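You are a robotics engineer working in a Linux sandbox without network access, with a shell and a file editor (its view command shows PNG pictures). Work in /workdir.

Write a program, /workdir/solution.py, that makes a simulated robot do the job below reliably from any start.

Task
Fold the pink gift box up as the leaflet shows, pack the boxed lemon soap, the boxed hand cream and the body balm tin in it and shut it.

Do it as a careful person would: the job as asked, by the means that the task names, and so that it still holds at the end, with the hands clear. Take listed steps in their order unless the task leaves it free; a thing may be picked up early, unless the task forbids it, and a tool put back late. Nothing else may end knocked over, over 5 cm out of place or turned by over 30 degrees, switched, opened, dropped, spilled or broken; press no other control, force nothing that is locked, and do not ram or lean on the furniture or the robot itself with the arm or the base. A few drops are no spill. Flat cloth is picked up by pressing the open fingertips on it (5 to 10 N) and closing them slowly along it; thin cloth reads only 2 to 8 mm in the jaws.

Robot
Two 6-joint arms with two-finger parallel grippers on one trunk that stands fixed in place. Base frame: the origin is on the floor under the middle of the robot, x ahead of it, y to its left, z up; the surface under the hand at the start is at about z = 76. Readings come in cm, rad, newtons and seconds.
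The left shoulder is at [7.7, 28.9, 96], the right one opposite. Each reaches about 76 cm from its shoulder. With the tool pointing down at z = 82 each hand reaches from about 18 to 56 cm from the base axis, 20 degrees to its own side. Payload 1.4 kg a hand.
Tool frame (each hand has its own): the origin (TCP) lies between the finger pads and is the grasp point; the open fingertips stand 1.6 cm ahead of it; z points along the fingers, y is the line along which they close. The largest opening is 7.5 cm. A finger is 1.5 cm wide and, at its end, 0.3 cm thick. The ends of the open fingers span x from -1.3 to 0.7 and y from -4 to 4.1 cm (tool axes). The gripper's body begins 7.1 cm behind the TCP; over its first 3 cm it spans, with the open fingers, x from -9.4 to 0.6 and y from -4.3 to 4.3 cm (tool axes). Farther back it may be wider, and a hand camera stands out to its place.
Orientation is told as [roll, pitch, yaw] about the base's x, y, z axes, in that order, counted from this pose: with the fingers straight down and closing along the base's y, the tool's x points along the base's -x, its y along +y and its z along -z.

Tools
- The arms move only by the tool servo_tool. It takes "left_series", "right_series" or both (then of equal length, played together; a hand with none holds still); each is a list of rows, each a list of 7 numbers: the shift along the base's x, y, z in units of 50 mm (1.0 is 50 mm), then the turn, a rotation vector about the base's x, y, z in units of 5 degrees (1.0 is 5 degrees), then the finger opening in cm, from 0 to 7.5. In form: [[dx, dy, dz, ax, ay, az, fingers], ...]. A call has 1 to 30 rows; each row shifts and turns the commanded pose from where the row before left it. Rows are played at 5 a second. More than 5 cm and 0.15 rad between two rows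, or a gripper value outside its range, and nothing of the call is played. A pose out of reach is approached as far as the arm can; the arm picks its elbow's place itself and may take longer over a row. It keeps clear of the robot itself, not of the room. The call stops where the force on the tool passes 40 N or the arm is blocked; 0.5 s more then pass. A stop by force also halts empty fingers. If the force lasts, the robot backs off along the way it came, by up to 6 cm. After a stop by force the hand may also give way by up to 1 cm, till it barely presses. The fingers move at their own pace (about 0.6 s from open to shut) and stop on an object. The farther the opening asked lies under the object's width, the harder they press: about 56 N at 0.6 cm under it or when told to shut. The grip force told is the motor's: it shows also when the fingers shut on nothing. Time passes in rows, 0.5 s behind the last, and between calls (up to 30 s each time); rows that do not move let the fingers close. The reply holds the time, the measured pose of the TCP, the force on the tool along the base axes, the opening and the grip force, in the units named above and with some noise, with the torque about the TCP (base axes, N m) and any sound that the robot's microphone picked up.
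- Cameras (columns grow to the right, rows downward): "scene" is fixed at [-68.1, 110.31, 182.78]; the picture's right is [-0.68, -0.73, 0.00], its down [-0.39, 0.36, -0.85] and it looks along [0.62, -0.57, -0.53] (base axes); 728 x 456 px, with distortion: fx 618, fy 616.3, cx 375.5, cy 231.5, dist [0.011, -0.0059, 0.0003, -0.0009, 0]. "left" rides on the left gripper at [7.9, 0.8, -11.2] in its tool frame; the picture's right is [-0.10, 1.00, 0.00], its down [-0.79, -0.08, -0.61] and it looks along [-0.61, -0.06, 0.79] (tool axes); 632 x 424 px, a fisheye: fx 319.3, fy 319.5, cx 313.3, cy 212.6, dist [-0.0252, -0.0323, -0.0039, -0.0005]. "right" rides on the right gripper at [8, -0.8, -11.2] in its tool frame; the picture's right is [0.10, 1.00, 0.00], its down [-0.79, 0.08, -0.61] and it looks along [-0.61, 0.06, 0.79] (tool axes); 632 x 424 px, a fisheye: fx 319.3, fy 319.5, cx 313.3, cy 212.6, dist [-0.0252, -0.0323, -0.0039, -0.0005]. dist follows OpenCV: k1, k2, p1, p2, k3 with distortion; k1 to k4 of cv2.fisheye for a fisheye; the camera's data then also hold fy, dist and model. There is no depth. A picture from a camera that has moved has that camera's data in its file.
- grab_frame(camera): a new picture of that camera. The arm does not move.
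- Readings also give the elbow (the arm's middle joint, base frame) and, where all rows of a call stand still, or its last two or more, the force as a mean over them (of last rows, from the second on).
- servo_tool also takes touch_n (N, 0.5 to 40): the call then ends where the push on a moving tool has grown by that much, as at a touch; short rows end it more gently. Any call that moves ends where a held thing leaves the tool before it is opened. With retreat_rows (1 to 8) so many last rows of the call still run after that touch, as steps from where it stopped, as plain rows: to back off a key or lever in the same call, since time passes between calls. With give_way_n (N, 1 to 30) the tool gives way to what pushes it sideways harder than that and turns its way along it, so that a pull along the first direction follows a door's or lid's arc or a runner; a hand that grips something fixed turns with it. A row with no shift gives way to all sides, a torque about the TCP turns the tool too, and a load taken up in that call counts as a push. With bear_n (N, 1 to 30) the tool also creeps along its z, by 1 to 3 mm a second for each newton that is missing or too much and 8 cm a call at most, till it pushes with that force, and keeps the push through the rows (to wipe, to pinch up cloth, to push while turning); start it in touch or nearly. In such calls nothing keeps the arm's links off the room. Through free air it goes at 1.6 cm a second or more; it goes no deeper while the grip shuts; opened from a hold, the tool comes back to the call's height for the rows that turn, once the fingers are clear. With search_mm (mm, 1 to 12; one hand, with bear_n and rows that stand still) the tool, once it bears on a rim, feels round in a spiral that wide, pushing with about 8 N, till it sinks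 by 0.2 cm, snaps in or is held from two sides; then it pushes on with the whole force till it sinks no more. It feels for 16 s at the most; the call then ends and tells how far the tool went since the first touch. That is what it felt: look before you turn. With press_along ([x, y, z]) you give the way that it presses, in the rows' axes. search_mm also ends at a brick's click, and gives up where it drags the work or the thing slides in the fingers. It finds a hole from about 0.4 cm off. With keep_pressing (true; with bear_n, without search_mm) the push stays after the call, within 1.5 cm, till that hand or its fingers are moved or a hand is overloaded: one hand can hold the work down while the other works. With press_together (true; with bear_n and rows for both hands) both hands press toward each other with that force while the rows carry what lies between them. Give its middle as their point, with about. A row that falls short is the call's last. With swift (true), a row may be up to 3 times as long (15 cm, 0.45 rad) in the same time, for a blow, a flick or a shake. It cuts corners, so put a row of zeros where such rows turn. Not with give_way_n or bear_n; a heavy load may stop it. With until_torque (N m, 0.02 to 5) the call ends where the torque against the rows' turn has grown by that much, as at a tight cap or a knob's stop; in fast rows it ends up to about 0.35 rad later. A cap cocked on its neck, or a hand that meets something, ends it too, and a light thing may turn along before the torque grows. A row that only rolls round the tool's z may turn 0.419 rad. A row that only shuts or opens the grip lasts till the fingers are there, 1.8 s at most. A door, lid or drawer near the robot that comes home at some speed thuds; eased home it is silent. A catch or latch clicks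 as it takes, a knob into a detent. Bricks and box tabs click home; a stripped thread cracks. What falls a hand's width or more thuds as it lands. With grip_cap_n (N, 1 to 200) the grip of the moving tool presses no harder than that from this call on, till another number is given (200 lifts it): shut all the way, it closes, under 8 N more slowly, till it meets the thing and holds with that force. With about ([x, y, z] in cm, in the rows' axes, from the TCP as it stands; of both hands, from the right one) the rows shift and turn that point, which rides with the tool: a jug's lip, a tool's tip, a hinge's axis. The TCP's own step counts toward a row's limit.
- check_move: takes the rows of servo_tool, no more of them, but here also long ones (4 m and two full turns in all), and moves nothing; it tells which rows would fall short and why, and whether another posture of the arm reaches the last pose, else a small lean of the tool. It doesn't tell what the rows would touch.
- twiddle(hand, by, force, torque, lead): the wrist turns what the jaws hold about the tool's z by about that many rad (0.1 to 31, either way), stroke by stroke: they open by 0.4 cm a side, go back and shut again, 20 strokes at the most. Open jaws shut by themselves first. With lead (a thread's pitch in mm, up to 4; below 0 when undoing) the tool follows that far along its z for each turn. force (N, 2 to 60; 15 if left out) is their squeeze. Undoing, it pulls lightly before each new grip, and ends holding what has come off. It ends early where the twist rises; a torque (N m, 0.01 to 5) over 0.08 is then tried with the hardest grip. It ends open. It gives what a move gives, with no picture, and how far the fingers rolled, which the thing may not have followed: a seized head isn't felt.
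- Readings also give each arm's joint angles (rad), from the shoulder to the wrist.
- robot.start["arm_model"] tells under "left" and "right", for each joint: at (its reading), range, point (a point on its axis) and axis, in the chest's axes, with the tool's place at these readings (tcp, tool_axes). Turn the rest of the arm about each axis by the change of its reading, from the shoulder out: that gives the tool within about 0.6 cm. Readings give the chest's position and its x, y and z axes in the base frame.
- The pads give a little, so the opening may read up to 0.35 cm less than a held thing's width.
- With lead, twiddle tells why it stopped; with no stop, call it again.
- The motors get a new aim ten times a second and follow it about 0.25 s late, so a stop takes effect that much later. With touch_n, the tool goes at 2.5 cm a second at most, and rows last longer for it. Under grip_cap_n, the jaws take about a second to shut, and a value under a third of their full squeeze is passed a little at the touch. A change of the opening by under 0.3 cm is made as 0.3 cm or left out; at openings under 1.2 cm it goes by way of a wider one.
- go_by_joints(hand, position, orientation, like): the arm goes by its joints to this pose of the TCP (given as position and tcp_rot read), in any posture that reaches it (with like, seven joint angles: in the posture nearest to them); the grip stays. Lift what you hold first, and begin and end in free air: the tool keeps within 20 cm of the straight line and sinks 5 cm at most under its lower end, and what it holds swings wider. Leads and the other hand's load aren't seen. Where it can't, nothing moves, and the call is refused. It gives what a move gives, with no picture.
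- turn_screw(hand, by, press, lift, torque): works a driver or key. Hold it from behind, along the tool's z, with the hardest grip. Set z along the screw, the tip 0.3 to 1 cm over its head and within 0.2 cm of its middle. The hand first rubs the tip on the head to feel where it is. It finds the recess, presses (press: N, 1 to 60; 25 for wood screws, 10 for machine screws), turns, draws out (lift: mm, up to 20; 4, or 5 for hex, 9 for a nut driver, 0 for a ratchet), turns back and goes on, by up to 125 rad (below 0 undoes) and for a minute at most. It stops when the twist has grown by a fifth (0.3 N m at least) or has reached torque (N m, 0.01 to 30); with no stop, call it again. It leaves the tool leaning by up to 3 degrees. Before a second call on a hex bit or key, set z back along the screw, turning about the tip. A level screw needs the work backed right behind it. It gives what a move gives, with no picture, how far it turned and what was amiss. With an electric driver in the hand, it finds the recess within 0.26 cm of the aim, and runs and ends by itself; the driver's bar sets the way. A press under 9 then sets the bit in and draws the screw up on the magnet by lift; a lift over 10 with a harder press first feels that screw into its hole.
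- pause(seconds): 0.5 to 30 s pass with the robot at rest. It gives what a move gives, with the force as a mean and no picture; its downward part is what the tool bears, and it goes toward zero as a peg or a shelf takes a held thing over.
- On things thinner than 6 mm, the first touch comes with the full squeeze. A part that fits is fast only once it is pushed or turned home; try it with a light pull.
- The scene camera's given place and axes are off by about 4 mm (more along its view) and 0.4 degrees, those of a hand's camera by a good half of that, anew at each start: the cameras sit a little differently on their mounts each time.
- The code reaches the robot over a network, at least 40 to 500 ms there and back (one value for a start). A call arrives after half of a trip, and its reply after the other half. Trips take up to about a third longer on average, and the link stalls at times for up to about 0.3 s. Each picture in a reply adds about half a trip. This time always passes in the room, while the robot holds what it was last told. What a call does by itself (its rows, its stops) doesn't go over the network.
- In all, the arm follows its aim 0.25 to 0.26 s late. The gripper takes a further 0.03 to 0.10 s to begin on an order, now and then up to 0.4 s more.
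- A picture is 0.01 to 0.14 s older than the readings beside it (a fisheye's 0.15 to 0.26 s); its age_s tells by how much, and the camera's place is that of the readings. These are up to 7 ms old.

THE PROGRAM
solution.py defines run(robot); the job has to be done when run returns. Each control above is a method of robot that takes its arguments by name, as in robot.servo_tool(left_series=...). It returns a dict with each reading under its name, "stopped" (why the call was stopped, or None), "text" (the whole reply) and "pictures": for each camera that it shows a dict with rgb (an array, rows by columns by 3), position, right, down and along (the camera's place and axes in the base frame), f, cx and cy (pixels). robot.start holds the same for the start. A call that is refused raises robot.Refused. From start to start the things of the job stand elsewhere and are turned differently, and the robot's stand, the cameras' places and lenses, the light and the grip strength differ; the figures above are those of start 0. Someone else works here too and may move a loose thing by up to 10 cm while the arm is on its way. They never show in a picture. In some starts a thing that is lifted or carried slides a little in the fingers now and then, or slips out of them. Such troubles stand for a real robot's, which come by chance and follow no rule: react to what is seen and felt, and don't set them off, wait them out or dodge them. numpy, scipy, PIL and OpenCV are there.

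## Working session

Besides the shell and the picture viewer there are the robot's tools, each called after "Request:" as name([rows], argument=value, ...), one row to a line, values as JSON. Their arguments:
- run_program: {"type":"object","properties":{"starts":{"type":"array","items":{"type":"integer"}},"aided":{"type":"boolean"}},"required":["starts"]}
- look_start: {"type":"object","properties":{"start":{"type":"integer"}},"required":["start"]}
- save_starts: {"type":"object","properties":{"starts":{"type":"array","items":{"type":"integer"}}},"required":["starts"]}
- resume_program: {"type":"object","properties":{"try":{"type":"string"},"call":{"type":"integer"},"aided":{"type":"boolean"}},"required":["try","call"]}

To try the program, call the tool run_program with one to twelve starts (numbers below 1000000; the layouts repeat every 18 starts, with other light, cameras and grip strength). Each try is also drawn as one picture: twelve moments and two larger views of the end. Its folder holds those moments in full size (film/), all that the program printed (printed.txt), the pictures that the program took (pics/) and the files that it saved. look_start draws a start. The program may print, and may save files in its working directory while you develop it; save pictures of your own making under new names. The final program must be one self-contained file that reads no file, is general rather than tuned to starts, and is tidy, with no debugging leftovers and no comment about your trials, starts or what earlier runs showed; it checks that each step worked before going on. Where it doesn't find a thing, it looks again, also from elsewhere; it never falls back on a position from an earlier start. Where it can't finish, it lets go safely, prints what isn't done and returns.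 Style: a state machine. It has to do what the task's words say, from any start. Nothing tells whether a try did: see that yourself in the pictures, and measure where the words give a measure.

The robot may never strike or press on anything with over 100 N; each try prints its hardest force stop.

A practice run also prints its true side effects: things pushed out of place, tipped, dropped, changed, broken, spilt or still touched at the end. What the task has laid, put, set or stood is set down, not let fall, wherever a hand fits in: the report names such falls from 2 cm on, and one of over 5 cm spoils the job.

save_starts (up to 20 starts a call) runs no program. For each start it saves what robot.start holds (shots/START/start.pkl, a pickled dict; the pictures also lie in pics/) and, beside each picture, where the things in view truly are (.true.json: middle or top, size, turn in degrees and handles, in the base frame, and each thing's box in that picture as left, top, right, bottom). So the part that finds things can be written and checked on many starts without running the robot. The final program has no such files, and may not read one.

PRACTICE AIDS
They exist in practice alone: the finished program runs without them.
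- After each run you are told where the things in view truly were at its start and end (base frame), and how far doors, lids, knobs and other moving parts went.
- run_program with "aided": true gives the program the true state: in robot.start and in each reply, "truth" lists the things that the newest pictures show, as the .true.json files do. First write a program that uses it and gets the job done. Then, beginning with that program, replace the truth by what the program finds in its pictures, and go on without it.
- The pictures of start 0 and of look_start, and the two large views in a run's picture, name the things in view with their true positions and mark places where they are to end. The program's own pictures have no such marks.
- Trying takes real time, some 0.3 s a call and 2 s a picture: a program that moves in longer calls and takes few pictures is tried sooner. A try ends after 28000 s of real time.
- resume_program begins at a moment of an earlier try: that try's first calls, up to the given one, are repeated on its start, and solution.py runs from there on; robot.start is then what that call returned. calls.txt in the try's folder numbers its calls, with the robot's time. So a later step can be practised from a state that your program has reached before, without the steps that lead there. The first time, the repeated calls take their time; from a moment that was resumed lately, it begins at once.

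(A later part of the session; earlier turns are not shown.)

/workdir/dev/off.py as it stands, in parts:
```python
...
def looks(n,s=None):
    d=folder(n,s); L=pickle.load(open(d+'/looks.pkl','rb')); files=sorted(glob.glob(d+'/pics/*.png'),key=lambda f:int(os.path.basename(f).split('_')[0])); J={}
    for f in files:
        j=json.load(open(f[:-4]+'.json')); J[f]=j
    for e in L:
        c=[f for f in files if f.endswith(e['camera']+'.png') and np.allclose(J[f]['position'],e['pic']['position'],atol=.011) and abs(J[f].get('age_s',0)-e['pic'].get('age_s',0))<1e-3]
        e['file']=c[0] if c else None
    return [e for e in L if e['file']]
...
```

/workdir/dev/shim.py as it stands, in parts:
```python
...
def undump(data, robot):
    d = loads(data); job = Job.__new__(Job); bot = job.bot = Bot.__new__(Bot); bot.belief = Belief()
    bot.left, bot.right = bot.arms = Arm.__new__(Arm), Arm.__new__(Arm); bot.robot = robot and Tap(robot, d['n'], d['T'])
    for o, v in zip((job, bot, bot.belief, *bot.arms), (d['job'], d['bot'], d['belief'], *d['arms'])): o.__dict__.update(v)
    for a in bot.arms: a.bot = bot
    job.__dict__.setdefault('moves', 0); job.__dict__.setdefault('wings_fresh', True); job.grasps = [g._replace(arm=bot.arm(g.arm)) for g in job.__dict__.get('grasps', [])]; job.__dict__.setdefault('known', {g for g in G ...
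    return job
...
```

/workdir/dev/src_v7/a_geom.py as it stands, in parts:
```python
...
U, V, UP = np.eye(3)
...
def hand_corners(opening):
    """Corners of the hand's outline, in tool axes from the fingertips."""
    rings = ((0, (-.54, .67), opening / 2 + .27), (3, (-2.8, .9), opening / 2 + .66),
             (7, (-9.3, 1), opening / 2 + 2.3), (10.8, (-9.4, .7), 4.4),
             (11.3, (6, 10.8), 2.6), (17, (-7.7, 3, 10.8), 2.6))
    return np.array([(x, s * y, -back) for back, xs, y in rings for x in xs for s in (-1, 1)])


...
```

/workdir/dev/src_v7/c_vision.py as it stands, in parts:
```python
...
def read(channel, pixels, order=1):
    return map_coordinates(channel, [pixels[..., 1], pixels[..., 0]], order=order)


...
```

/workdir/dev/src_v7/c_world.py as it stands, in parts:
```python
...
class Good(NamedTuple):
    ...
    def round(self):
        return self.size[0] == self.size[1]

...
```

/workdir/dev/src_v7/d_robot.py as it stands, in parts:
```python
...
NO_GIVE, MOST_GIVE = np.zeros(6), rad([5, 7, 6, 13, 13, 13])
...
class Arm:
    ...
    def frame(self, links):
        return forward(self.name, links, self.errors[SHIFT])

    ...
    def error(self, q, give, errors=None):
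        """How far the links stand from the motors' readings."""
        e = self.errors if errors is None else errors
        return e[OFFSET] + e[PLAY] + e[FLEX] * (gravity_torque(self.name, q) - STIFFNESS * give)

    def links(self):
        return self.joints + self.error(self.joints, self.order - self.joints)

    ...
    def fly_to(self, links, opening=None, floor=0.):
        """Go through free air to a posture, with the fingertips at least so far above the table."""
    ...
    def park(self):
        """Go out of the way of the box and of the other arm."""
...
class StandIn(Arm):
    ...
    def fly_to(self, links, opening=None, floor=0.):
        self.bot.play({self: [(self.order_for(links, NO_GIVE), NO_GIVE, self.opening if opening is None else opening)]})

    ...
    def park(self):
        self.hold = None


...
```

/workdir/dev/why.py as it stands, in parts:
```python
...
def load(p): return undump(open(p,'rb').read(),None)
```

```bash
cd /workdir; cat src/h_job.py
```

```text
# ---------------------------------------------------------------- the job

class State(enum.Enum):
    SURVEY = 'the box and the things around it are found'
    SIDES = 'the sides are up'
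    EARS = 'the ears are turned in'
    FRONT_WALL = 'the front wall is rolled over the ears and locked'
    BACK_WALL = 'the back wall is up'
    WINGS = 'the wings of the lid are turned in'
    FLAP = 'the flap of the lid is turned in'
    PACK = 'the goods are packed'
    LID = 'the lid is shut'
    RECOVER = 'the hands have let go'
    DONE = 'the hands are clear'


class GiveUp(Exception):
    """A step has been tried too often."""


SIDE_STATIONS = {FAR: (32.5, -7, 0), NEAR: (38.5, -8, 0)}
EAR_STATION, FRONT_STATION, LID_STATION = (33.5, -10.4, 0), (32.5, -10.4, 0), (33, -7, 0)
WING_STATION, FLAP_STATION, SHUT_STATION, ASIDE_STATION = (34, -2, -36), (33, -2, -3), (33, -8, 0), (32, 15, -5)
SURVEY_POSES = ((35, 6, 93, 0, 25, 0), (33, 6, 87, -80, 0, -10), (31, 4, 84, 20, -5, -25))
LEAFLET_POSES = (((27, 24, 98), 35, 15), ((24, 16, 100), 45, 30), ((24, 30, 100), 15, 30))
GOODS_POSES = ((40, 8, 92, 30), (42, 22, 92, 25), (34, 14, 100, 20), (28, 8, 95, 0))
STUDY_ANGLES = ((-60, 20, 0), (0, 25, 0), (60, 20, 0), (0, 0, 0), (-60, 40, 0), (60, 40, 0), (0, 45, 0))
# How the creases may stand when a step has been broken off.
HALF_DONE = {
    State.SIDES: [{side_name(su): a} for su in (FAR, NEAR) for a in (5, 25, 50, 85)],
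    State.EARS: [{ear_name(su, sv): a} for su in (FAR, NEAR) for sv in (FRONT, BACK) for a in (0, 45, 88)],
    State.FRONT_WALL: [dict(zip(FRONT_PANELS, a)) for a in ((0, 3, 6), (18, 5, 15), (28, 12, 45), (50, 12, 72), (60, 40, 70), (90, 78, 102))],
    State.BACK_WALL: [{'back wall': a, 'lid': 0} for a in (2, 20, 40)],
    State.WINGS: [{wing_name(su): a} for su in (FAR, NEAR) for a in (0, 45, 90)],
    State.FLAP: [{'flap': a} for a in (0, 30, 55)],
    State.LID: [dict(zip(LID_PANELS, a)) for a in ((40, 0, 55), (50, 25, 60), (52, 54, 70), (85, 70, 70), (90, 90, 90))]}


def pose_distance(a, b):
    return norm((a - b) * (1, 1, 25))


class Job:
    """The state machine. Each state does one piece of work, looks at the result and names the next state."""

    def __init__(self, robot):
        self.bot, self.tries, self.goods = Bot(robot), collections.Counter(), {}
        self.state, self.interrupted, self.moves, self.wings_fresh = State.SURVEY, None, 0, False
        self.known, self.packed, self.grasps = set(), set(), []

    def run(self):
        work = {State.SURVEY: self.survey, State.SIDES: self.raise_sides, State.EARS: self.turn_ears,
                State.FRONT_WALL: self.fold_front, State.BACK_WALL: self.raise_back, State.WINGS: self.turn_wings,
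                State.FLAP: self.turn_flap, State.PACK: self.pack, State.LID: self.shut, State.RECOVER: self.recover}
        try:
            while self.state is not State.DONE:
                try:
                    self.state = work[self.state]()
                except (Setback, self.bot.robot.Refused) as trouble:
                    print(f'Setback: {trouble}.')
                    self.count('recovering', most=25)
                    self.interrupted = self.interrupted if self.state is State.RECOVER else self.state
                    self.state = State.RECOVER
        except GiveUp as reason:
            steps = list(State)[:-2]
            first = steps.index(self.interrupted if self.state is State.RECOVER else self.state)
            print(f'Stopped: {reason}. Not done: ' + '; '.join(step.value for step in steps[first:]) + '.')
        self.let_go()

    @property
    def box(self):
        return self.bot.box

    def count(self, *what, most):
        self.tries[what] += 1
        if self.tries[what] > most:
            raise GiveUp(' '.join(map(str, what)) + f' was tried {most} times')

    # ------------------------------------------------------------ looking around

    def look_from(self, arm, tip, R, opening, guesses=()):
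        """A view from a pose in the base frame, or None if the arm has no room there."""
        if not arm.flies_to_look(tip, R, opening):
            return None
        view = self.bot.view(arm.name)
        view.fit = self.bot.look(view, *guesses)
        return view

    def survey(self):
        bot = self.bot
        self.count('finding the box', most=3)
        pictures = bot.robot.start['pictures'] if self.tries['finding the box',] == 1 else {}
        views = [bot.view(camera, pictures.get(camera)) for camera in (SCENE, *HANDS)]
        bot.belief.reset(POSE, bot.seek(views, vec(35, 0, 0), (16, 24, rad(48))), (3, 3, .1))
        for view in views[1:]:
            bot.look(view)
        self.find_leaflet(views)
        for arm in bot.arms:
            s, y = SIDE[arm.name], np.clip(self.box.place[1] - 4, -8, 2)
            bot.other(arm).park()
            own = [self.look_from(arm, (x, y + s * side, z), hand(s * yaw, lean_u, s * lean_v), OPEN)
                   for x, side, z, yaw, lean_u, lean_v in SURVEY_POSES]
            own = [view for view in own if view]
            if not any(view.fit.sound for view in own):
                raise Setback(f'the {arm.name} camera does not find the box')
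            bot.belief.measure(PART[arm.name][SEAT], *fit_seat([view.picture for view in own], arm.seat))
            views += own
        for good in GOODS:
            self.find_good(good, views)
        self.mark_strip()
        return State.SIDES

    def find_leaflet(self, views):
        for tip, yaw, lean in LEAFLET_POSES:
            view = self.look_from(self.bot.left, tip, rz(rad(yaw)) @ hand(0, lean), SHUT)
            views = views + [view] * bool(view)
            leaflet = find_leaflet(views)
            if leaflet is not None:
                self.bot.things['leaflet'] = leaflet
                return

    def note_good(self, good, pose):
        """Note where a good has been seen; one that was not seen counts as lost, though the arms still avoid its place."""
        self.known.discard(good)
        if pose is not None:
            self.known.add(good)
            self.goods[good], self.bot.things[good.name] = pose, good.balls(pose)
        return good in self.known

    def find_good(self, good, views):
        """Find a good in these views or, failing that, in new ones from here and there."""
        bot, around = self.bot, self.goods.get(good, vec(55, -3))
        for view in views:
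            view.place(bot.belief.state)
        if self.note_good(good, find_good(good, views, around, 32, TABLE + .8)):
            return True
        for (x, y, z, lean), arm in itertools.product(GOODS_POSES, bot.arms[::-1]):
            bot.other(arm).park()
            view = self.look_from(arm, (x, SIDE[arm.name] * y - 4, z), hand(0, lean), SHUT)
            if view and self.note_good(good, find_good(good, [view], around, 45, TABLE + .8)):
                return True
        return False

    def mark_strip(self):
        """The goods lie in a row on a wooden strip, with tall things behind it."""
        places = np.array([pose[:3] * (U + V) for pose in self.goods.values()])
        if len(places) > 1:
            along = np.linalg.svd(places - places.mean(0))[2][0]
            axes = np.array([np.cross(along, UP) * np.sign(along[1]), along, UP])
            middle, length = places.mean(0) + TABLE * UP, np.arange(-19, 19.1, 2)
            self.bot.things['strip'] = balls(grid((-3, 0, 3), length, [.5]) @ axes + middle, .6)
            behind = np.vstack([grid([6.5], length, np.arange(1, 9, 2)), grid([9], length, np.arange(9, 17, 2))])
            self.bot.things['behind'] = balls(behind @ axes + middle, .8)

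    def look_at_box(self, guesses):
        """Look the box over from several sides until two views agree with what is believed, then look at what is in doubt."""
        bot, agreed = self.bot, 0
        for pose, arm in itertools.product(OVERVIEWS, bot.arms):
            if agreed < 2:
                bot.other(arm).park()
                view = self.look_from(arm, *arm.overview(*pose), SHUT, guesses)
                agreed += bool(view and view.fit.sound)
        if not agreed:
            views = [bot.view(camera) for camera in (SCENE, *HANDS)]
            bot.belief.reset(POSE, bot.seek(views, vec(35, -5, 0), (18, 26, rad(60))), (3, 3, .1))
            raise Setback('the box is not seen')
        for arm in bot.arms:
            if bot.doubted:
                bot.other(arm).park()
                bot.doubted = None if arm.looks_at(bot.doubted, guesses) else bot.doubted
        bot.doubted = None

    # ------------------------------------------------------------ placing the box

    def clearance(self, pose, tilt=0., nudge=0.):
        """The gap between the box at some pose and the things around it, if the strip with the goods gave way by a nudge."""
        card = Box(np.r_[pose, rad(tilt), self.box.state[4:]]).surface(rims=True)
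        things = np.vstack([TRUNK, *(b + vec(nudge * (name not in ('leaflet', 'behind')), 0, 0, 0) for name, b in self.bot.things.items())])
        things = things[norm(things[:, :2] - pose[:2], axis=1) < 38]
        return (cdist(card, things[:, :3]) - things[:, 3]).min()

    def station(self, wanted, routines, leeway=2.5, tilt=0.):
        """A pose near the wanted one with room for some routines, or at least for the first; None if the box may stay."""
        here, standing = self.box.state[POSE], self.standing_sides()
        wanted, enough = vec(*wanted[:2], rad(wanted[2]) if standing else here[2]), .2 - .3 * self.moves

        def roomy(pose, slack, count=None):
            return self.bot.can(lambda bot: [routine(bot) for routine in routines[:count]], pose, slack)

        if self.moves > 4 or pose_distance(here, wanted) < leeway + self.moves and roomy(here, enough):
            return None
        offsets = grid(np.arange(-6, 6.1), np.arange(-10, 10.1, 2), rad([0, -5, 5, -10, 10]) if standing else [0])
        poses = wanted + sorted(offsets, key=lambda offset: pose_distance(offset, 0))
        for count, slack, nudge in ((None, .9, 0), (None, .4, 0), (1, .9, 0), (1, .4, 0), (1, .4, 1.5), (1, .4, 2.5), (1, 0, 3.2)):
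            nudge *= bool(standing)
            if count and roomy(here, min(slack - .1, enough), count):
                return None
            on_the_way = min(slack, self.clearance(here, tilt, nudge) - .3)
            for pose in itertools.islice((pose for pose in poses if self.clearance(pose, tilt, nudge) > slack), 100):
                if roomy(pose, slack, count) and all(self.clearance(p, tilt, nudge) > on_the_way for p in np.linspace(here, pose, 5)[1:-1]):
                    off = pose_distance(here, pose)
                    return None if off < .7 or off < leeway + self.moves and roomy(here, enough, count) else pose
        if roomy(here, -.5, 1):
            return None
        raise GiveUp('there is no place at which the arms have room')

    def standing_sides(self):
        return [su for su in (NEAR, FAR) if self.box[side_name(su)] > 70]

    def moved_for(self, wanted, routines, leeway=2.5):
        """Move the box if some routines need that, and tell whether it did."""
        pose, bot = self.station(wanted, routines, leeway), self.bot
        self.moves = 0 if pose is None else self.moves + 1
        if pose is None:
            return False
        self.count('moving the box', most=30)
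        if bot.left.hold == 'side':
            release_side(bot.left)
        here, standing = self.box.state[POSE], self.standing_sides()
        if standing:
            holds = [(side_arm(bot, su).name, su) for su in standing] + [(side_arm(bot, -su).name, su) for su in standing]
            move, ways = carry_box, [(*hold, here + part * (pose - here)) for part in (1, .5, .25) for hold in holds]
        else:
            travel = np.r_[(pose - here)[:2], 0] / .7
            travel *= min(1, 12 / norm(travel))
            middle = np.clip(-.3 * travel @ self.box.axes[:, 0], -4, 4)
            hands = HANDS if self.box.world(-5 * V)[1] + .2 * travel[1] > 0 else HANDS[::-1]
            move, ways = drag_blank, list(itertools.product(hands, np.linspace(middle, 7, 4), [travel]))
        possible = (way for slack in (.6, 0, -.8) for way in ways if bot.can(lambda b: move(b, *way), here, slack))
        move(bot, *next(possible, ways[0]))
        return True

    # ------------------------------------------------------------ folding

    def raise_sides(self):
        todo = [su for su in (FAR, NEAR) if self.box[side_name(su)] < 81]
        if not todo:
            return State.EARS
        su = todo[0]
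        name = side_name(su)
        bends, lifts = self.tries['loosening the', name], self.tries['lifting the', name]
        loose = bends > lifts and self.box[name] > (7 if bends > lifts + 1 else 11)
        steps = [('loosening the', loosen_far_side if su == FAR else loosen_near_side),
                 ('lifting the', functools.partial(lift_side, su=su)),
                 ('creasing the', functools.partial(crease_side, su=su, extra=3 * self.tries['creasing the', name]))]
        steps = steps[2 if self.box[name] > 30 else int(loose):]
        if not self.moved_for(SIDE_STATIONS[su], [step for _, step in steps], 4 if len(steps) == 3 else 20):
            self.count(steps[0][0], name, most=6)
            steps[0][1](self.bot)
        return State.SIDES

    def ears_to_turn(self, ends):
        return [(su, sv) for sv in ends for su in (NEAR, FAR)
                if not 83 < self.box[ear_name(su, sv)] < 98 and self.tries['turning the', ear_name(su, sv)] < 3]

    def turn_ear(self, bot, su, sv):
        angle = bot.box[ear_name(su, sv)]
        turn_ear(bot, su, sv, 151 if angle < 60 else 60 if angle > 98 else 160)

    def turn_ears(self):
        todo = self.ears_to_turn((FRONT, BACK))
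        if not todo:
            return State.FRONT_WALL
        if not self.moved_for(EAR_STATION, [functools.partial(self.turn_ear, su=su, sv=sv) for su, sv in todo], 3):
            self.count('turning the', ear_name(*todo[0]), most=3)
            self.turn_ear(self.bot, *todo[0])
        return State.EARS

    def fold_front(self):
        wall, bend = self.box['front wall'], inner_bend(self.box)
        if wall > 82 and bend > 160:
            if self.tries['level_wall_top',]:
                return State.BACK_WALL
            steps = (level_wall_top,)
        elif wall > 15 and bend > 30:
            steps = (roll_front,)
        else:
            steps = (loosen_front, prefold_front, roll_front)[int(on_inner_wall(wall, bend, INNER_WALL, 0)[2] > 1.3):]
        if not self.moved_for(FRONT_STATION, steps, 2.5 if len(steps) == 3 else 20):
            self.count(steps[0].__name__, most=5)
            steps[0](self.bot)
        return State.FRONT_WALL

    def raise_back(self):
        if self.box['back wall'] > 28:
            return State.WINGS
        ears = self.ears_to_turn([BACK])
        if ears:
            self.count('turning the', ear_name(*ears[0]), most=3)
            self.turn_ear(self.bot, *ears[0])
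        elif not self.moved_for(LID_STATION, [raise_lid]):
            self.count('raising the back wall', most=4)
            raise_lid(self.bot)
        return State.BACK_WALL

    def turn_wings(self):
        """The box is tipped up for this, so that the lid stands steeply enough for the right hand."""
        todo = [su for su in (NEAR, FAR) if self.box[wing_name(su)] < 84]
        if not todo:
            self.wings_fresh = True
            return State.FLAP
        tilt = np.clip(58 - self.box['back wall'] - self.box['lid'], 0, 16)
        pose = self.station(WING_STATION, [lambda bot: (hold_tray(bot, bot.box.state[POSE], tilt), fold_wing(bot, todo[0]))], 6, tilt)
        if pose is not None or self.box['base'] < tilt - 10 or self.bot.left.hold != 'side':
            self.bot.right.park()
            hold_tray(self.bot, self.box.state[POSE] if pose is None else pose, tilt)
        self.count('turning the', wing_name(todo[0]), most=5)
        fold_wing(self.bot, todo[0])
        return State.WINGS

    def turn_flap(self):
        if self.box['flap'] > 42 and self.box['base'] < 5:
            self.bot.right.park()
            if self.bot.left.hold:
                release_side(self.bot.left)
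            return State.PACK
        pose = self.station(FLAP_STATION, [lambda bot: (hold_tray(bot), fold_flap(bot))], 3)
        if pose is not None or self.box['base'] > 5 or self.bot.left.hold != 'side':
            self.bot.right.park()
            hold_tray(self.bot, self.box.state[POSE] if pose is None else pose)
        self.count('turning the flap', most=4)
        fold_flap(self.bot)
        return State.FLAP

    # ------------------------------------------------------------ packing and shutting

    def pack(self):
        bot, todo = self.bot, [good for good in GOODS if good not in self.packed]
        if not todo:
            return State.LID
        good = todo[0]
        self.count('packing the', good.name, most=12)
        if not (good in self.known or self.study_good(good) or self.find_good(good, [bot.view(camera) for camera in HANDS])):
            if self.moved_aside():
                return State.PACK
            raise Setback(f'the {good.name} is not seen')
        pose = self.goods[good]
        inside = not is_tipped(pose) and on_free_floor(self.box, good, pose)
        settled = inside and (at_own_spot(self.box, good, pose) or len(todo) == 1 or self.tries['packing the', good.name] > 6)
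        grasp = None if settled else plan_grasp(bot, good, pose, tried=self.grasps)
        if grasp:
            self.grasps.append(grasp)
            self.fetch(good, grasp)
        elif inside:
            self.packed.add(good)
        elif not (under_lid(self.box, good, pose) and self.moved_aside()):
            self.shift_good(good, pose)
        return State.PACK

    def moved_aside(self):
        """Move the box, whose raised lid may cover a good, and tell whether it did. Goods in it are then looked for anew."""
        places = {good: self.box.local(pose[:3]) for good, pose in self.goods.items()}
        inside = {good: at for good, at in places.items() if np.abs(at[:2]).max() < SIDE_CREASE}
        self.known, self.packed = self.known - set(inside), set()
        for good in inside:
            self.bot.things.pop(good.name, None)
        moved = self.moved_for(ASIDE_STATION, [lambda bot: carry_box(bot, LEFT, NEAR, bot.box.state[POSE])], 4)
        self.goods.update({good: self.box.world(at) for good, at in inside.items()})
        return moved

    def shift_good(self, good, pose):
        """Slide a good that no hand can take to where one can."""
        self.known.discard(good)
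        if distance_from_arms(pose) > 48 and not is_tipped(pose):
            self.see_good(draw_nearer(self.bot, good, pose), good, pose, 10, TABLE + .7)
        else:
            slide_free(self.bot, good, pose)

    def fetch(self, good, grasp):
        """Hover over a good and, if it is still there, take it to its spot."""
        bot, arm, before = self.bot, grasp.arm, self.goods[good]
        bot.other(arm).park()
        arm.fly(*raised(in_box_axes(self.box, grasp.tip, grasp.R), 5)[:2], opening=min(OPEN, good.size[1] + 3))
        if not is_tipped(before):
            if not self.see_good(arm, good, before, 14, before[2]) or norm((self.goods[good] - before)[:2]) > 1.5:
                self.known.discard(good)
                return
            grasp = plan_grasp(bot, good, self.goods[good], grasp)
        if grasp:
            self.known.discard(good)
            try:
                pack_good(bot, good, self.goods[good], grasp)
            finally:
                self.goods[good] = self.box.world(arm.where())
            self.see_good(arm, good, self.goods[good], 8, TABLE + .3)

    def see_good(self, arm, good, around, radius, height):
        """Look for a good from where an arm is."""
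        view = self.bot.view(arm.name)
        self.bot.look(view)
        return self.note_good(good, find_good(good, [view], around, radius, height))

    def study_good(self, good):
        """Look from three sides at where a good was lost, since it may have fallen and may lie anyhow."""
        if good not in self.goods:
            return False
        place, views = vec(*self.goods[good][:2], TABLE + 2), []
        for arm in self.bot.arms[::1 if place[1] > 0 else -1]:
            for angles in STUDY_ANGLES:
                if len(views) < 3:
                    self.bot.other(arm).park()
                    view = self.look_from(arm, place - hand(*angles) @ vec(4, 0, 12), hand(*angles), SHUT)
                    views += [view] * bool(view)
        for view in views:
            view.place(self.bot.belief.state)
        return self.note_good(good, find_good(good, views, place, 13))

    def shut(self):
        if lid_is_down(self.box):
            self.count('checking the lid', most=6)
            return State.DONE if lid_stays_shut(self.bot) else State.LID
        for good in GOODS:
            self.bot.things.pop(good.name, None)
        if self.box['lid'] < 35 and not self.wings_fresh:  # a lid that did not come over may have caught on a wing
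            for su in (NEAR, FAR):
                self.bot.belief.expect(wing_name(su), 80, 8)
            return State.WINGS
        if not self.moved_for(SHUT_STATION, [shut_lid], 7):
            self.count('shutting the lid', most=4)
            self.wings_fresh = False
            shut_lid(self.bot)
        return State.LID

    # ------------------------------------------------------------ letting go

    def let_go(self):
        """Set down what the hands hold, open them, and take them away from the box."""
        for arm in self.bot.arms[::-1]:
            for step in (self.put_back, self.set_down, self.open_fingers, self.draw_back, Arm.park):
                try:
                    step(arm)
                except (Setback, self.bot.robot.Refused) as trouble:
                    print(f'While letting go: {trouble}.')

    def put_back(self, arm):
        """Take a good that is still in the fingers back over the place from which it came."""
        if len(arm.load) and arm.width > 2 and norm((arm.where() - arm.grasp.at)[:2]) > 2:
            arm.rise(CARRY_HEIGHT)
            arm.fly(vec(*arm.grasp.at[:2], CARRY_HEIGHT), arm.grasp.R, floor=CARRY_HEIGHT - 1)

    def set_down(self, arm):
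        at, R = arm.pose()
        if arm.hold == 'side' and at[2] > arm.grasp.at[2] + .8:
            self.bot.belief.expect('base', 0, .2)
            arm.move(arm.grasp)
        elif len(arm.load) and arm.width > 2:
            arm.move(Goal(vec(*at[:2], arm.grasp.at[2]), R), speed=1)
        elif arm.give.any():
            arm.move(Goal(at, R))

    def open_fingers(self, arm):
        arm.load = arm.load[:0]
        if arm.width > .1 and arm.where()[2] < 25 or arm.cap < FULL_GRIP:
            arm.grip(min(OPEN, arm.width + 2))

    def draw_back(self, arm):
        """Draw the fingers back along themselves, or else straight up, until they are above the box and clear of it."""
        arm.hold = None
        for _ in range(4):
            at, R = arm.pose()
            if at[2] > 8 and arm.room(arm.links(), arm.opening, self.bot.obstacles(arm)) > 1.5:
                return
            back, fixtures = at - 3 * R[:, 2] + UP, self.bot.fixtures()
            free = arm.gap(arm.solve(back, R)[0], arm.opening, fixtures) > 1
            arm.move(Goal(back if free else at + 3 * UP, R))

    def recover(self):
        self.let_go()
        if self.interrupted is not State.SURVEY:
            self.bot.belief.loosen(2, 6, 6)
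            self.look_at_box(HALF_DONE.get(self.interrupted, ()))
        return self.interrupted


def run(robot):
    Job(robot).run()
```

```bash
cd /workdir/dev; export OMP_NUM_THREADS=1; cat > /tmp/o.py <<'E'
exec(open('/workdir/dev/off.py').read())
import sys
def check(f):
    job=undump(open(f,'rb').read(),None); a=job.bot.right; out=[]
    def play(ways,**k):
        for arm,rows in ways.items():
            for q,g,o in rows:
                tip,R,P,_=arm.frame(q+arm.error(q,NO_GIVE)); c=hand_corners(o)@R.T+tip-76*UP; out.append(c[np.argmin(c[:,2])])
    job.bot.play=play; a.renew_order=lambda:None
    a.park(); return np.array(out)
print(check('/workdir/runs/118_start309/m423.pkl').round(1).tolist())
E
python3 /tmp/o.py
```

```text
[[34.0, -37.0, 7.6], [34.3, -37.4, 8.4], [34.6, -37.8, 9.3], [34.8, -38.2, 10.2], [35.0, -38.6, 11.2], [35.2, -39.0, 12.2], [35.3, -39.3, 13.3], [35.4, -39.7, 14.5], [35.5, -40.0, 15.6], [35.5, -40.3, 16.9], [35.5, -40.5, 18.2], [34.5, -40.0, 19.5], [33.9, -39.5, 19.6], [33.3, -39.2, 19.7], [32.8, -38.8, 20.0], [32.2, -38.6, 20.3], [31.8, -38.4, 20.6], [32.5, -38.3, 21.0], [32.5, -38.3, 21.0]]
```

```bash
cd /workdir/dev; export OMP_NUM_THREADS=1; cat > /tmp/o.py <<'E'
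exec(open('/workdir/dev/off.py').read())
def rig(job,out):
    def play(ways,**k):
        for arm,rows in ways.items():
            for q,g,o in rows:
                tip,R,P,_=arm.frame(q+arm.error(q,NO_GIVE)); c=hand_corners(o)@R.T+tip-76*UP; out.append(c[np.argmin(c[:,2])])
            arm.order=arm.joints=rows[-1][0]
    job.bot.play=play
    for a in job.bot.arms: a.renew_order=lambda:None
job=undump(open('/workdir/runs/118_start309/m445.pkl','rb').read(),None); out=[]; rig(job,out); job.bot.right.park(); print('park',np.array(out).round(0).tolist())
L=pickle.load(open('/workdir/runs/118_start309/looks.pkl','rb')); L=[e for e in L if 423<=e['call']<=462]
for a,b in zip(L,L[1:]):
    ja,jb=undump(a['state'],None),undump(b['state'],None); out=[]; rig(ja,out)
    try: ja.bot.right.fly_to(jb.bot.right.links(),jb.bot.right.opening)
    except Setback as e: print(e)
    o=np.array(out); print(a['call'],b['call'],len(o),o[np.argmin(o[:,2])].round(1), o[np.argmax(o[:,0]-o[:,1])].round(1))
E
python3 /tmp/o.py
```

```text
park [[18.0, -12.0, 30.0], [18.0, -12.0, 30.0], [20.0, -13.0, 30.0], [21.0, -14.0, 29.0], [22.0, -14.0, 29.0], [23.0, -15.0, 29.0], [24.0, -16.0, 28.0], [25.0, -17.0, 28.0], [26.0, -18.0, 27.0], [27.0, -19.0, 27.0], [28.0, -20.0, 27.0], [28.0, -21.0, 26.0], [29.0, -22.0, 26.0], [30.0, -23.0, 26.0], [30.0, -25.0, 25.0], [31.0, -26.0, 25.0], [31.0, -27.0, 24.0], [31.0, -29.0, 24.0], [32.0, -30.0, 23.0], [32.0, -32.0, 23.0], [32.0, -33.0, 22.0], [32.0, -35.0, 22.0], [32.0, -36.0, 21.0], [33.0, -38.0, 21.0], [33.0, -38.0, 21.0]]
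423 429 19 [ 34.  -37.    7.6] [ 35.5 -40.5  18. ]
429 432 43 [  8.3 -14.2  21.7] [ 32.1 -33.   22. ]
432 443 26 [ 10.7 -11.9  23.9] [ 21.1 -12.1  26.4]
443 445 12 [ 19.3 -12.4  25.5] [ 19.3 -12.4  25.5]
445 456 22 [33.4 -4.  17.1] [33.4 -4.  17.1]
456 460 18 [33.4 -5.3 17.3] [ 32.6 -37.8  20.9]
460 462 2 [ 32.6 -37.8  20.9] [ 32.6 -37.8  20.9]
```

```bash
cd /workdir; cat src/*.py > solution.py; python3 -m py_compile solution.py && python3 -m pyflakes solution.py 2>/dev/null; grep -nE "print\(|open\(|pickle|truth|start [0-9]|trial" solution.py; wc -l solution.py; awk 'length>140' solution.py | wc -l; cp solution.py dev/final_v7.py
```

```text
2167:                    print(f'Setback: {trouble}.')
2174:            print(f'Stopped: {reason}. Not done: ' + '; '.join(step.value for step in steps[first:]) + '.')
2540:                    print(f'While letting go: {trouble}.')
2583 solution.py
1
```

Request:
run_program(starts=[1104,1105,1106,1107,1108,1109,1110,1111,1112,1113,1114,1115])

```text
start 1104: the program ran to its end; ended at 1028 s after 531 calls; force stops 0; side effects: none; picture: runs/119_start1104/film.png
truly, at the start (base frame, cm): pink gift box middle [37.3, -0.8, 76.1], turned 165.0 degrees; boxed lemon soap middle [60.7, 3.9, 78.3], turned -92.0 degrees; pink gift box inside top [37.3, -1.0, 76.3], turned 165.0 degrees; boxed hand cream middle [59.8, -10.1, 78.3], turned -92.0 degrees; body balm tin middle [59.0, -22.6, 78.2], turned -94.0 degrees; pink gift box right front ear middle [28.9, 13.0, 76.1], turned to -0.0 degrees (shut 90.0, open 0.0); pink gift box back wall middle [34.5, -11.7, 76.1], turned to -0.0 degrees (shut 90.0, open 0.0); pink gift box lid middle [31.8, -22.0, 76.1], turned to -0.0 degrees (shut 90.0,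 open 0.0); pink gift box front wall middle [40.2, 10.0, 76.1], turned to -0.0 degrees (shut 90.0, open 0.0); pink gift box right back ear middle [23.2, -8.7, 76.1], turned to 0.0 degrees (shut 90.0, open 0.0); pink gift box wall top middle [40.9, 12.8, 76.1], turned to -0.0 degrees (shut 90.0, open 0.0); pink gift box inner wall middle [41.6, 15.6, 76.1], turned to -0.0 degrees (shut 90.0, open 0.0); pink gift box right lid wing middle [21.4, -19.7, 76.1], turned to 0.0 degrees (shut 90.0, open 0.0); pink gift box right side middle [26.0, 2.1, 76.1], turned to 0.0 degrees (shut 90.0, open 0.0); pink gift box left back ear middle [45.8, -14.6, 76.1], turned to 0.0 degrees (shut 90.0, open 0.0); pink gift box left lid wing middle [42.0, -25.1, 76.1], turned to 0.0 degrees (shut 90.0, open 0.0)
truly, at the end (base frame, cm): pink gift box middle [32.4, -2.0, 76.1], turned 178.0 degrees; pink gift box wall top middle [32.7, 6.3, 81.3], turned to 84.0 degrees (shut 90.0, open 0.0); pink gift box right front ear middle [26.4, 6.5, 78.7], turned to 89.6 degrees (shut 90.0, open 0.0); pink gift box front wall middle [32.7, 6.6, 78.7], turned to 89.5 degrees (shut 90.0, open 0.0); pink gift box inner wall middle [32.6, 5.9, 78.8], turned to 95.2 degrees (shut 90.0, open 0.0); pink gift box right lid wing middle [23.8, -2.0, 79.1], turned to 91.3 degrees (shut 90.0, open 0.0); pink gift box right side middle [23.3, -1.8, 78.7], turned to 89.3 degrees (shut 90.0, open 0.0); pink gift box lid middle [32.4, -2.6, 81.1], turned to 91.4 degrees (shut 90.0, open 0.0); gift box leaflet middle [44.9, 43.5, 89.3], turned -72.0 degrees; pink gift box back wall middle [32.2, -10.7, 78.7], turned to 89.9 degrees (shut 90.0, open 0.0); pink gift box right back ear middle [25.9, -10.2, 78.7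], turned to 89.6 degrees (shut 90.0, open 0.0); pink gift box left side middle [41.6, -2.3, 78.7], turned to 89.3 degrees (shut 90.0, open 0.0)
truly, parts that move: pink gift box right front ear turns from 90 (shut) to 0 (open) degrees: -0 at the start, -11.1 to 151.7 on the way, 89.6 at the end; pink gift box back wall turns from 90 (shut) to 0 (open) degrees: -0 at the start, -2.2 to 90.5 on the way, 89.9 at the end; pink gift box lid turns from 90 (shut) to 0 (open) degrees: -0 at the start, -2.1 to 91.4 on the way, 91.4 at the end; pink gift box front wall turns from 90 (shut) to 0 (open) degrees: -0 at the start, -0.1 to 91.5 on the way, 89.5 at the end; pink gift box right back ear turns from 90 (shut) to 0 (open) degrees: 0 at the start, -11.1 to 151 on the way, 89.6 at the end; pink gift box wall top turns from 90 (shut) to 0 (open) degrees: -0 at the start, -0.6 to 86.2 on the way, 84 at the end; pink gift box inner wall turns from 90 (shut) to 0 (open) degrees: -0 at the start, -0 to 126 on the way, 95.2 at the end; pink gift box right lid wing turns from 90 (shut) to 0 (open) degrees: 0 at the start, -0.1 to 154.1 on the way, 91.3 at the end

start 1105: the program ran to its end; ended at 1116 s after 579 calls; force stops 0; side effects: none; picture: runs/119_start1105/film.png
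truly, at the start (base frame, cm): pink gift box middle [31.6, 9.5, 76.1], turned -171.0 degrees; boxed lemon soap middle [56.9, 20.9, 78.3], turned -89.0 degrees; pink gift box inside top [31.7, 9.3, 76.3], turned -171.0 degrees; boxed hand cream middle [56.7, 6.9, 78.3], turned -89.0 degrees; body balm tin middle [56.5, -5.6, 78.2], turned -91.0 degrees; pink gift box inner wall middle [28.9, 26.2, 76.1], turned to -0.0 degrees (shut 90.0, open 0.0); pink gift box wall top middle [29.3, 23.4, 76.1], turned to -0.0 degrees (shut 90.0, open 0.0); pink gift box front wall middle [29.8, 20.6, 76.1], turned to -0.0 degrees (shut 90.0, open 0.0); pink gift box left front ear middle [41.3, 22.5, 76.1], turned to -0.0 degrees (shut 90.0, open 0.0); pink gift box right back ear middle [21.9, -3.4, 76.1], turned to 0.0 degrees (shut 90.0, open 0.0); pink gift box right lid wing middle [24.7, -14.2, 76.1], turned to 0.0 degrees (shut 90.0, open 0.0); pink gift box back wall middle [33.5, -1.6, 76.1], turned to -0.0 degrees (shut 90.0, open 0.0); pink gift box lid middle [35.2, -12.1, 76.1], turned to 0.0 degrees (shut 90.0, open 0.0); pink gift box right front ear middle [18.3, 18.7, 76.1], turned to -0.0 degrees (shut 90.0, open 0.0); pink gift box left side middle [43.2, 11.4, 76.1], turned to 0.0 degrees (shut 90.0, open 0.0); pink gift box right side middle [20.1, 7.6, 76.1], turned to 0.0 degrees (shut 90.0, open 0.0)
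truly, at the end (base frame, cm): pink gift box middle [32.5, -2.5, 76.1], turned -180.0 degrees; pink gift box wall top middle [32.5, 5.9, 81.3], turned to 82.6 degrees (shut 90.0, open 0.0); pink gift box right front ear middle [26.2, 5.8, 78.7], turned to 89.6 degrees (shut 90.0, open 0.0); pink gift box front wall middle [32.5, 6.2, 78.7], turned to 89.5 degrees (shut 90.0, open 0.0); pink gift box inner wall middle [32.5, 5.5, 78.8], turned to 96.6 degrees (shut 90.0, open 0.0); pink gift box lid flap middle [32.5, 5.1, 78.8], turned to 88.8 degrees (shut 90.0, open 0.0); pink gift box right lid wing middle [23.9, -2.8, 79.1], turned to 91.6 degrees (shut 90.0, open 0.0); pink gift box right side middle [23.3, -2.6, 78.7], turned to 89.3 degrees (shut 90.0, open 0.0); pink gift box lid middle [32.5, -3.0, 81.1], turned to 91.4 degrees (shut 90.0, open 0.0); pink gift box back wall middle [32.6, -11.2, 78.7], turned to 89.7 degrees (shut 90.0, open 0.0); pink gift box right back ear middle [26.3, -10.9, 78.7], turned to 89.6 degrees (shut 90.0, open 0.0); pink gift box left side middle [41.7, -2.4, 78.7], turned to 89.3 degrees (shut 90.0, open 0.0); gift board middle [56.7, 8.4, 76.5], turned -91.0 degrees; rubber mallet middle [63.0, -38.5, 78.9], turned 2.0 degrees
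truly, parts that move: pink gift box inner wall turns from 90 (shut) to 0 (open) degrees: -0 at the start, -0 to 129.6 on the way, 96.6 at the end; pink gift box wall top turns from 90 (shut) to 0 (open) degrees: -0 at the start, -0.5 to 85.3 on the way, 82.6 at the end; pink gift box front wall turns from 90 (shut) to 0 (open) degrees: -0 at the start, -0.1 to 90.6 on the way, 89.5 at the end; pink gift box left front ear turns from 90 (shut) to 0 (open) degrees: -0 at the start, -31.9 to 147 on the way, 89.6 at the end; pink gift box right back ear turns from 90 (shut) to 0 (open) degrees: 0 at the start, -24.5 to 149.7 on the way, 89.6 at the end; pink gift box right lid wing turns from 90 (shut) to 0 (open) degrees: 0 at the start, -0.5 to 154.4 on the way, 91.6 at the end; pink gift box back wall turns from 90 (shut) to 0 (open) degrees: -0 at the start, -1.8 to 90.5 on the way, 89.7 at the end; pink gift box lid turns from 90 (shut) to 0 (open) degrees: 0 at the start, -1.8 to 91.4 on the way, 91.4 at the end

start 1106: the program ran to its end; ended at 1164 s after 551 calls; force stops 0; side effects: none; picture: runs/119_start1106/film.png
truly, at the start (base frame, cm): pink gift box middle [38.9, 0.4, 76.1], turned 162.0 degrees; boxed lemon soap middle [63.6, 15.7, 78.3], turned -98.0 degrees; pink gift box inside top [38.8, 0.2, 76.3], turned 162.0 degrees; boxed hand cream middle [61.3, 1.9, 78.3], turned -98.0 degrees; body balm tin middle [59.1, -10.4, 78.2], turned -100.0 degrees; pink gift box right front ear middle [31.2, 14.7, 76.1], turned to -0.0 degrees (shut 90.0, open 0.0); pink gift box back wall middle [35.4, -10.3, 76.1], turned to -0.0 degrees (shut 90.0, open 0.0); pink gift box lid middle [32.1, -20.5, 76.1], turned to -0.0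 degrees (shut 90.0, open 0.0); pink gift box right back ear middle [24.3, -6.6, 76.1], turned to 0.0 degrees (shut 90.0, open 0.0); pink gift box right lid wing middle [21.8, -17.5, 76.1], turned to 0.0 degrees (shut 90.0, open 0.0); pink gift box right side middle [27.7, 4.0, 76.1], turned to 0.0 degrees (shut 90.0, open 0.0); pink gift box front wall middle [42.3, 11.1, 76.1], turned to -0.0 degrees (shut 90.0, open 0.0); pink gift box wall top middle [43.2, 13.8, 76.1], turned to -0.0 degrees (shut 90.0, open 0.0); pink gift box inner wall middle [44.1, 16.5, 76.1], turned to -0.0 degrees (shut 90.0, open 0.0); pink gift box left lid wing middle [42.2, -24.1, 76.1], turned to 0.0 degrees (shut 90.0, open 0.0); pink gift box left back ear middle [46.6, -13.8, 76.1], turned to 0.0 degrees (shut 90.0, open 0.0)
truly, at the end (base frame, cm): pink gift box middle [32.8, -2.3, 76.1], turned -179.0 degrees; pink gift box wall top middle [32.7, 6.1, 81.3], turned to 84.4 degrees (shut 90.0, open 0.0); pink gift box right front ear middle [26.4, 6.0, 78.7], turned to 89.6 degrees (shut 90.0, open 0.0); pink gift box front wall middle [32.7, 6.4, 78.7], turned to 89.5 degrees (shut 90.0, open 0.0); pink gift box inner wall middle [32.7, 5.7, 78.8], turned to 94.8 degrees (shut 90.0, open 0.0); pink gift box lid flap middle [32.7, 5.4, 79.0], turned to 89.2 degrees (shut 90.0, open 0.0); pink gift box right lid wing middle [24.0, -2.6, 79.2], turned to 89.0 degrees (shut 90.0, open 0.0); pink gift box right side middle [23.6, -2.4, 78.7], turned to 89.3 degrees (shut 90.0, open 0.0); pink gift box lid middle [32.8, -2.8, 81.2], turned to 90.9 degrees (shut 90.0, open 0.0); pink gift box back wall middle [32.8, -10.9, 78.7], turned to 89.7 degrees (shut 90.0, open 0.0); pink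 gift box right back ear middle [26.5, -10.7, 78.7], turned to 89.6 degrees (shut 90.0, open 0.0); pink gift box left side middle [41.9, -2.2, 78.7], turned to 89.3 degrees (shut 90.0, open 0.0); gift box leaflet middle [50.2, 52.0, 89.3], turned -92.0 degrees
truly, parts that move: pink gift box right front ear turns from 90 (shut) to 0 (open) degrees: -0 at the start, -14.5 to 151.8 on the way, 89.6 at the end; pink gift box back wall turns from 90 (shut) to 0 (open) degrees: -0 at the start, -1.9 to 90.5 on the way, 89.7 at the end; pink gift box lid turns from 90 (shut) to 0 (open) degrees: -0 at the start, -0.8 to 90.9 on the way, 90.9 at the end; pink gift box right back ear turns from 90 (shut) to 0 (open) degrees: 0 at the start, -14.5 to 150.3 on the way, 89.6 at the end; pink gift box right lid wing turns from 90 (shut) to 0 (open) degrees: 0 at the start, 0 to 153.2 on the way, 89 at the end; pink gift box right side turns from 90 (shut) to 0 (open) degrees: 0 at the start, 0 to 141.6 on the way, 89.3 at the end; pink gift box front wall turns from 90 (shut) to 0 (open) degrees: -0 at the start, -0.1 to 90.8 on the way, 89.5 at the end; pink gift box wall top turns from 90 (shut) to 0 (open) degrees: -0 at the start, -0 to 87.3 on the way, 84.4 at the end

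start 1107: the program ran to its end; ended at 1347 s after 627 calls; force stops 0; side effects: none; picture: runs/119_start1107/film.png
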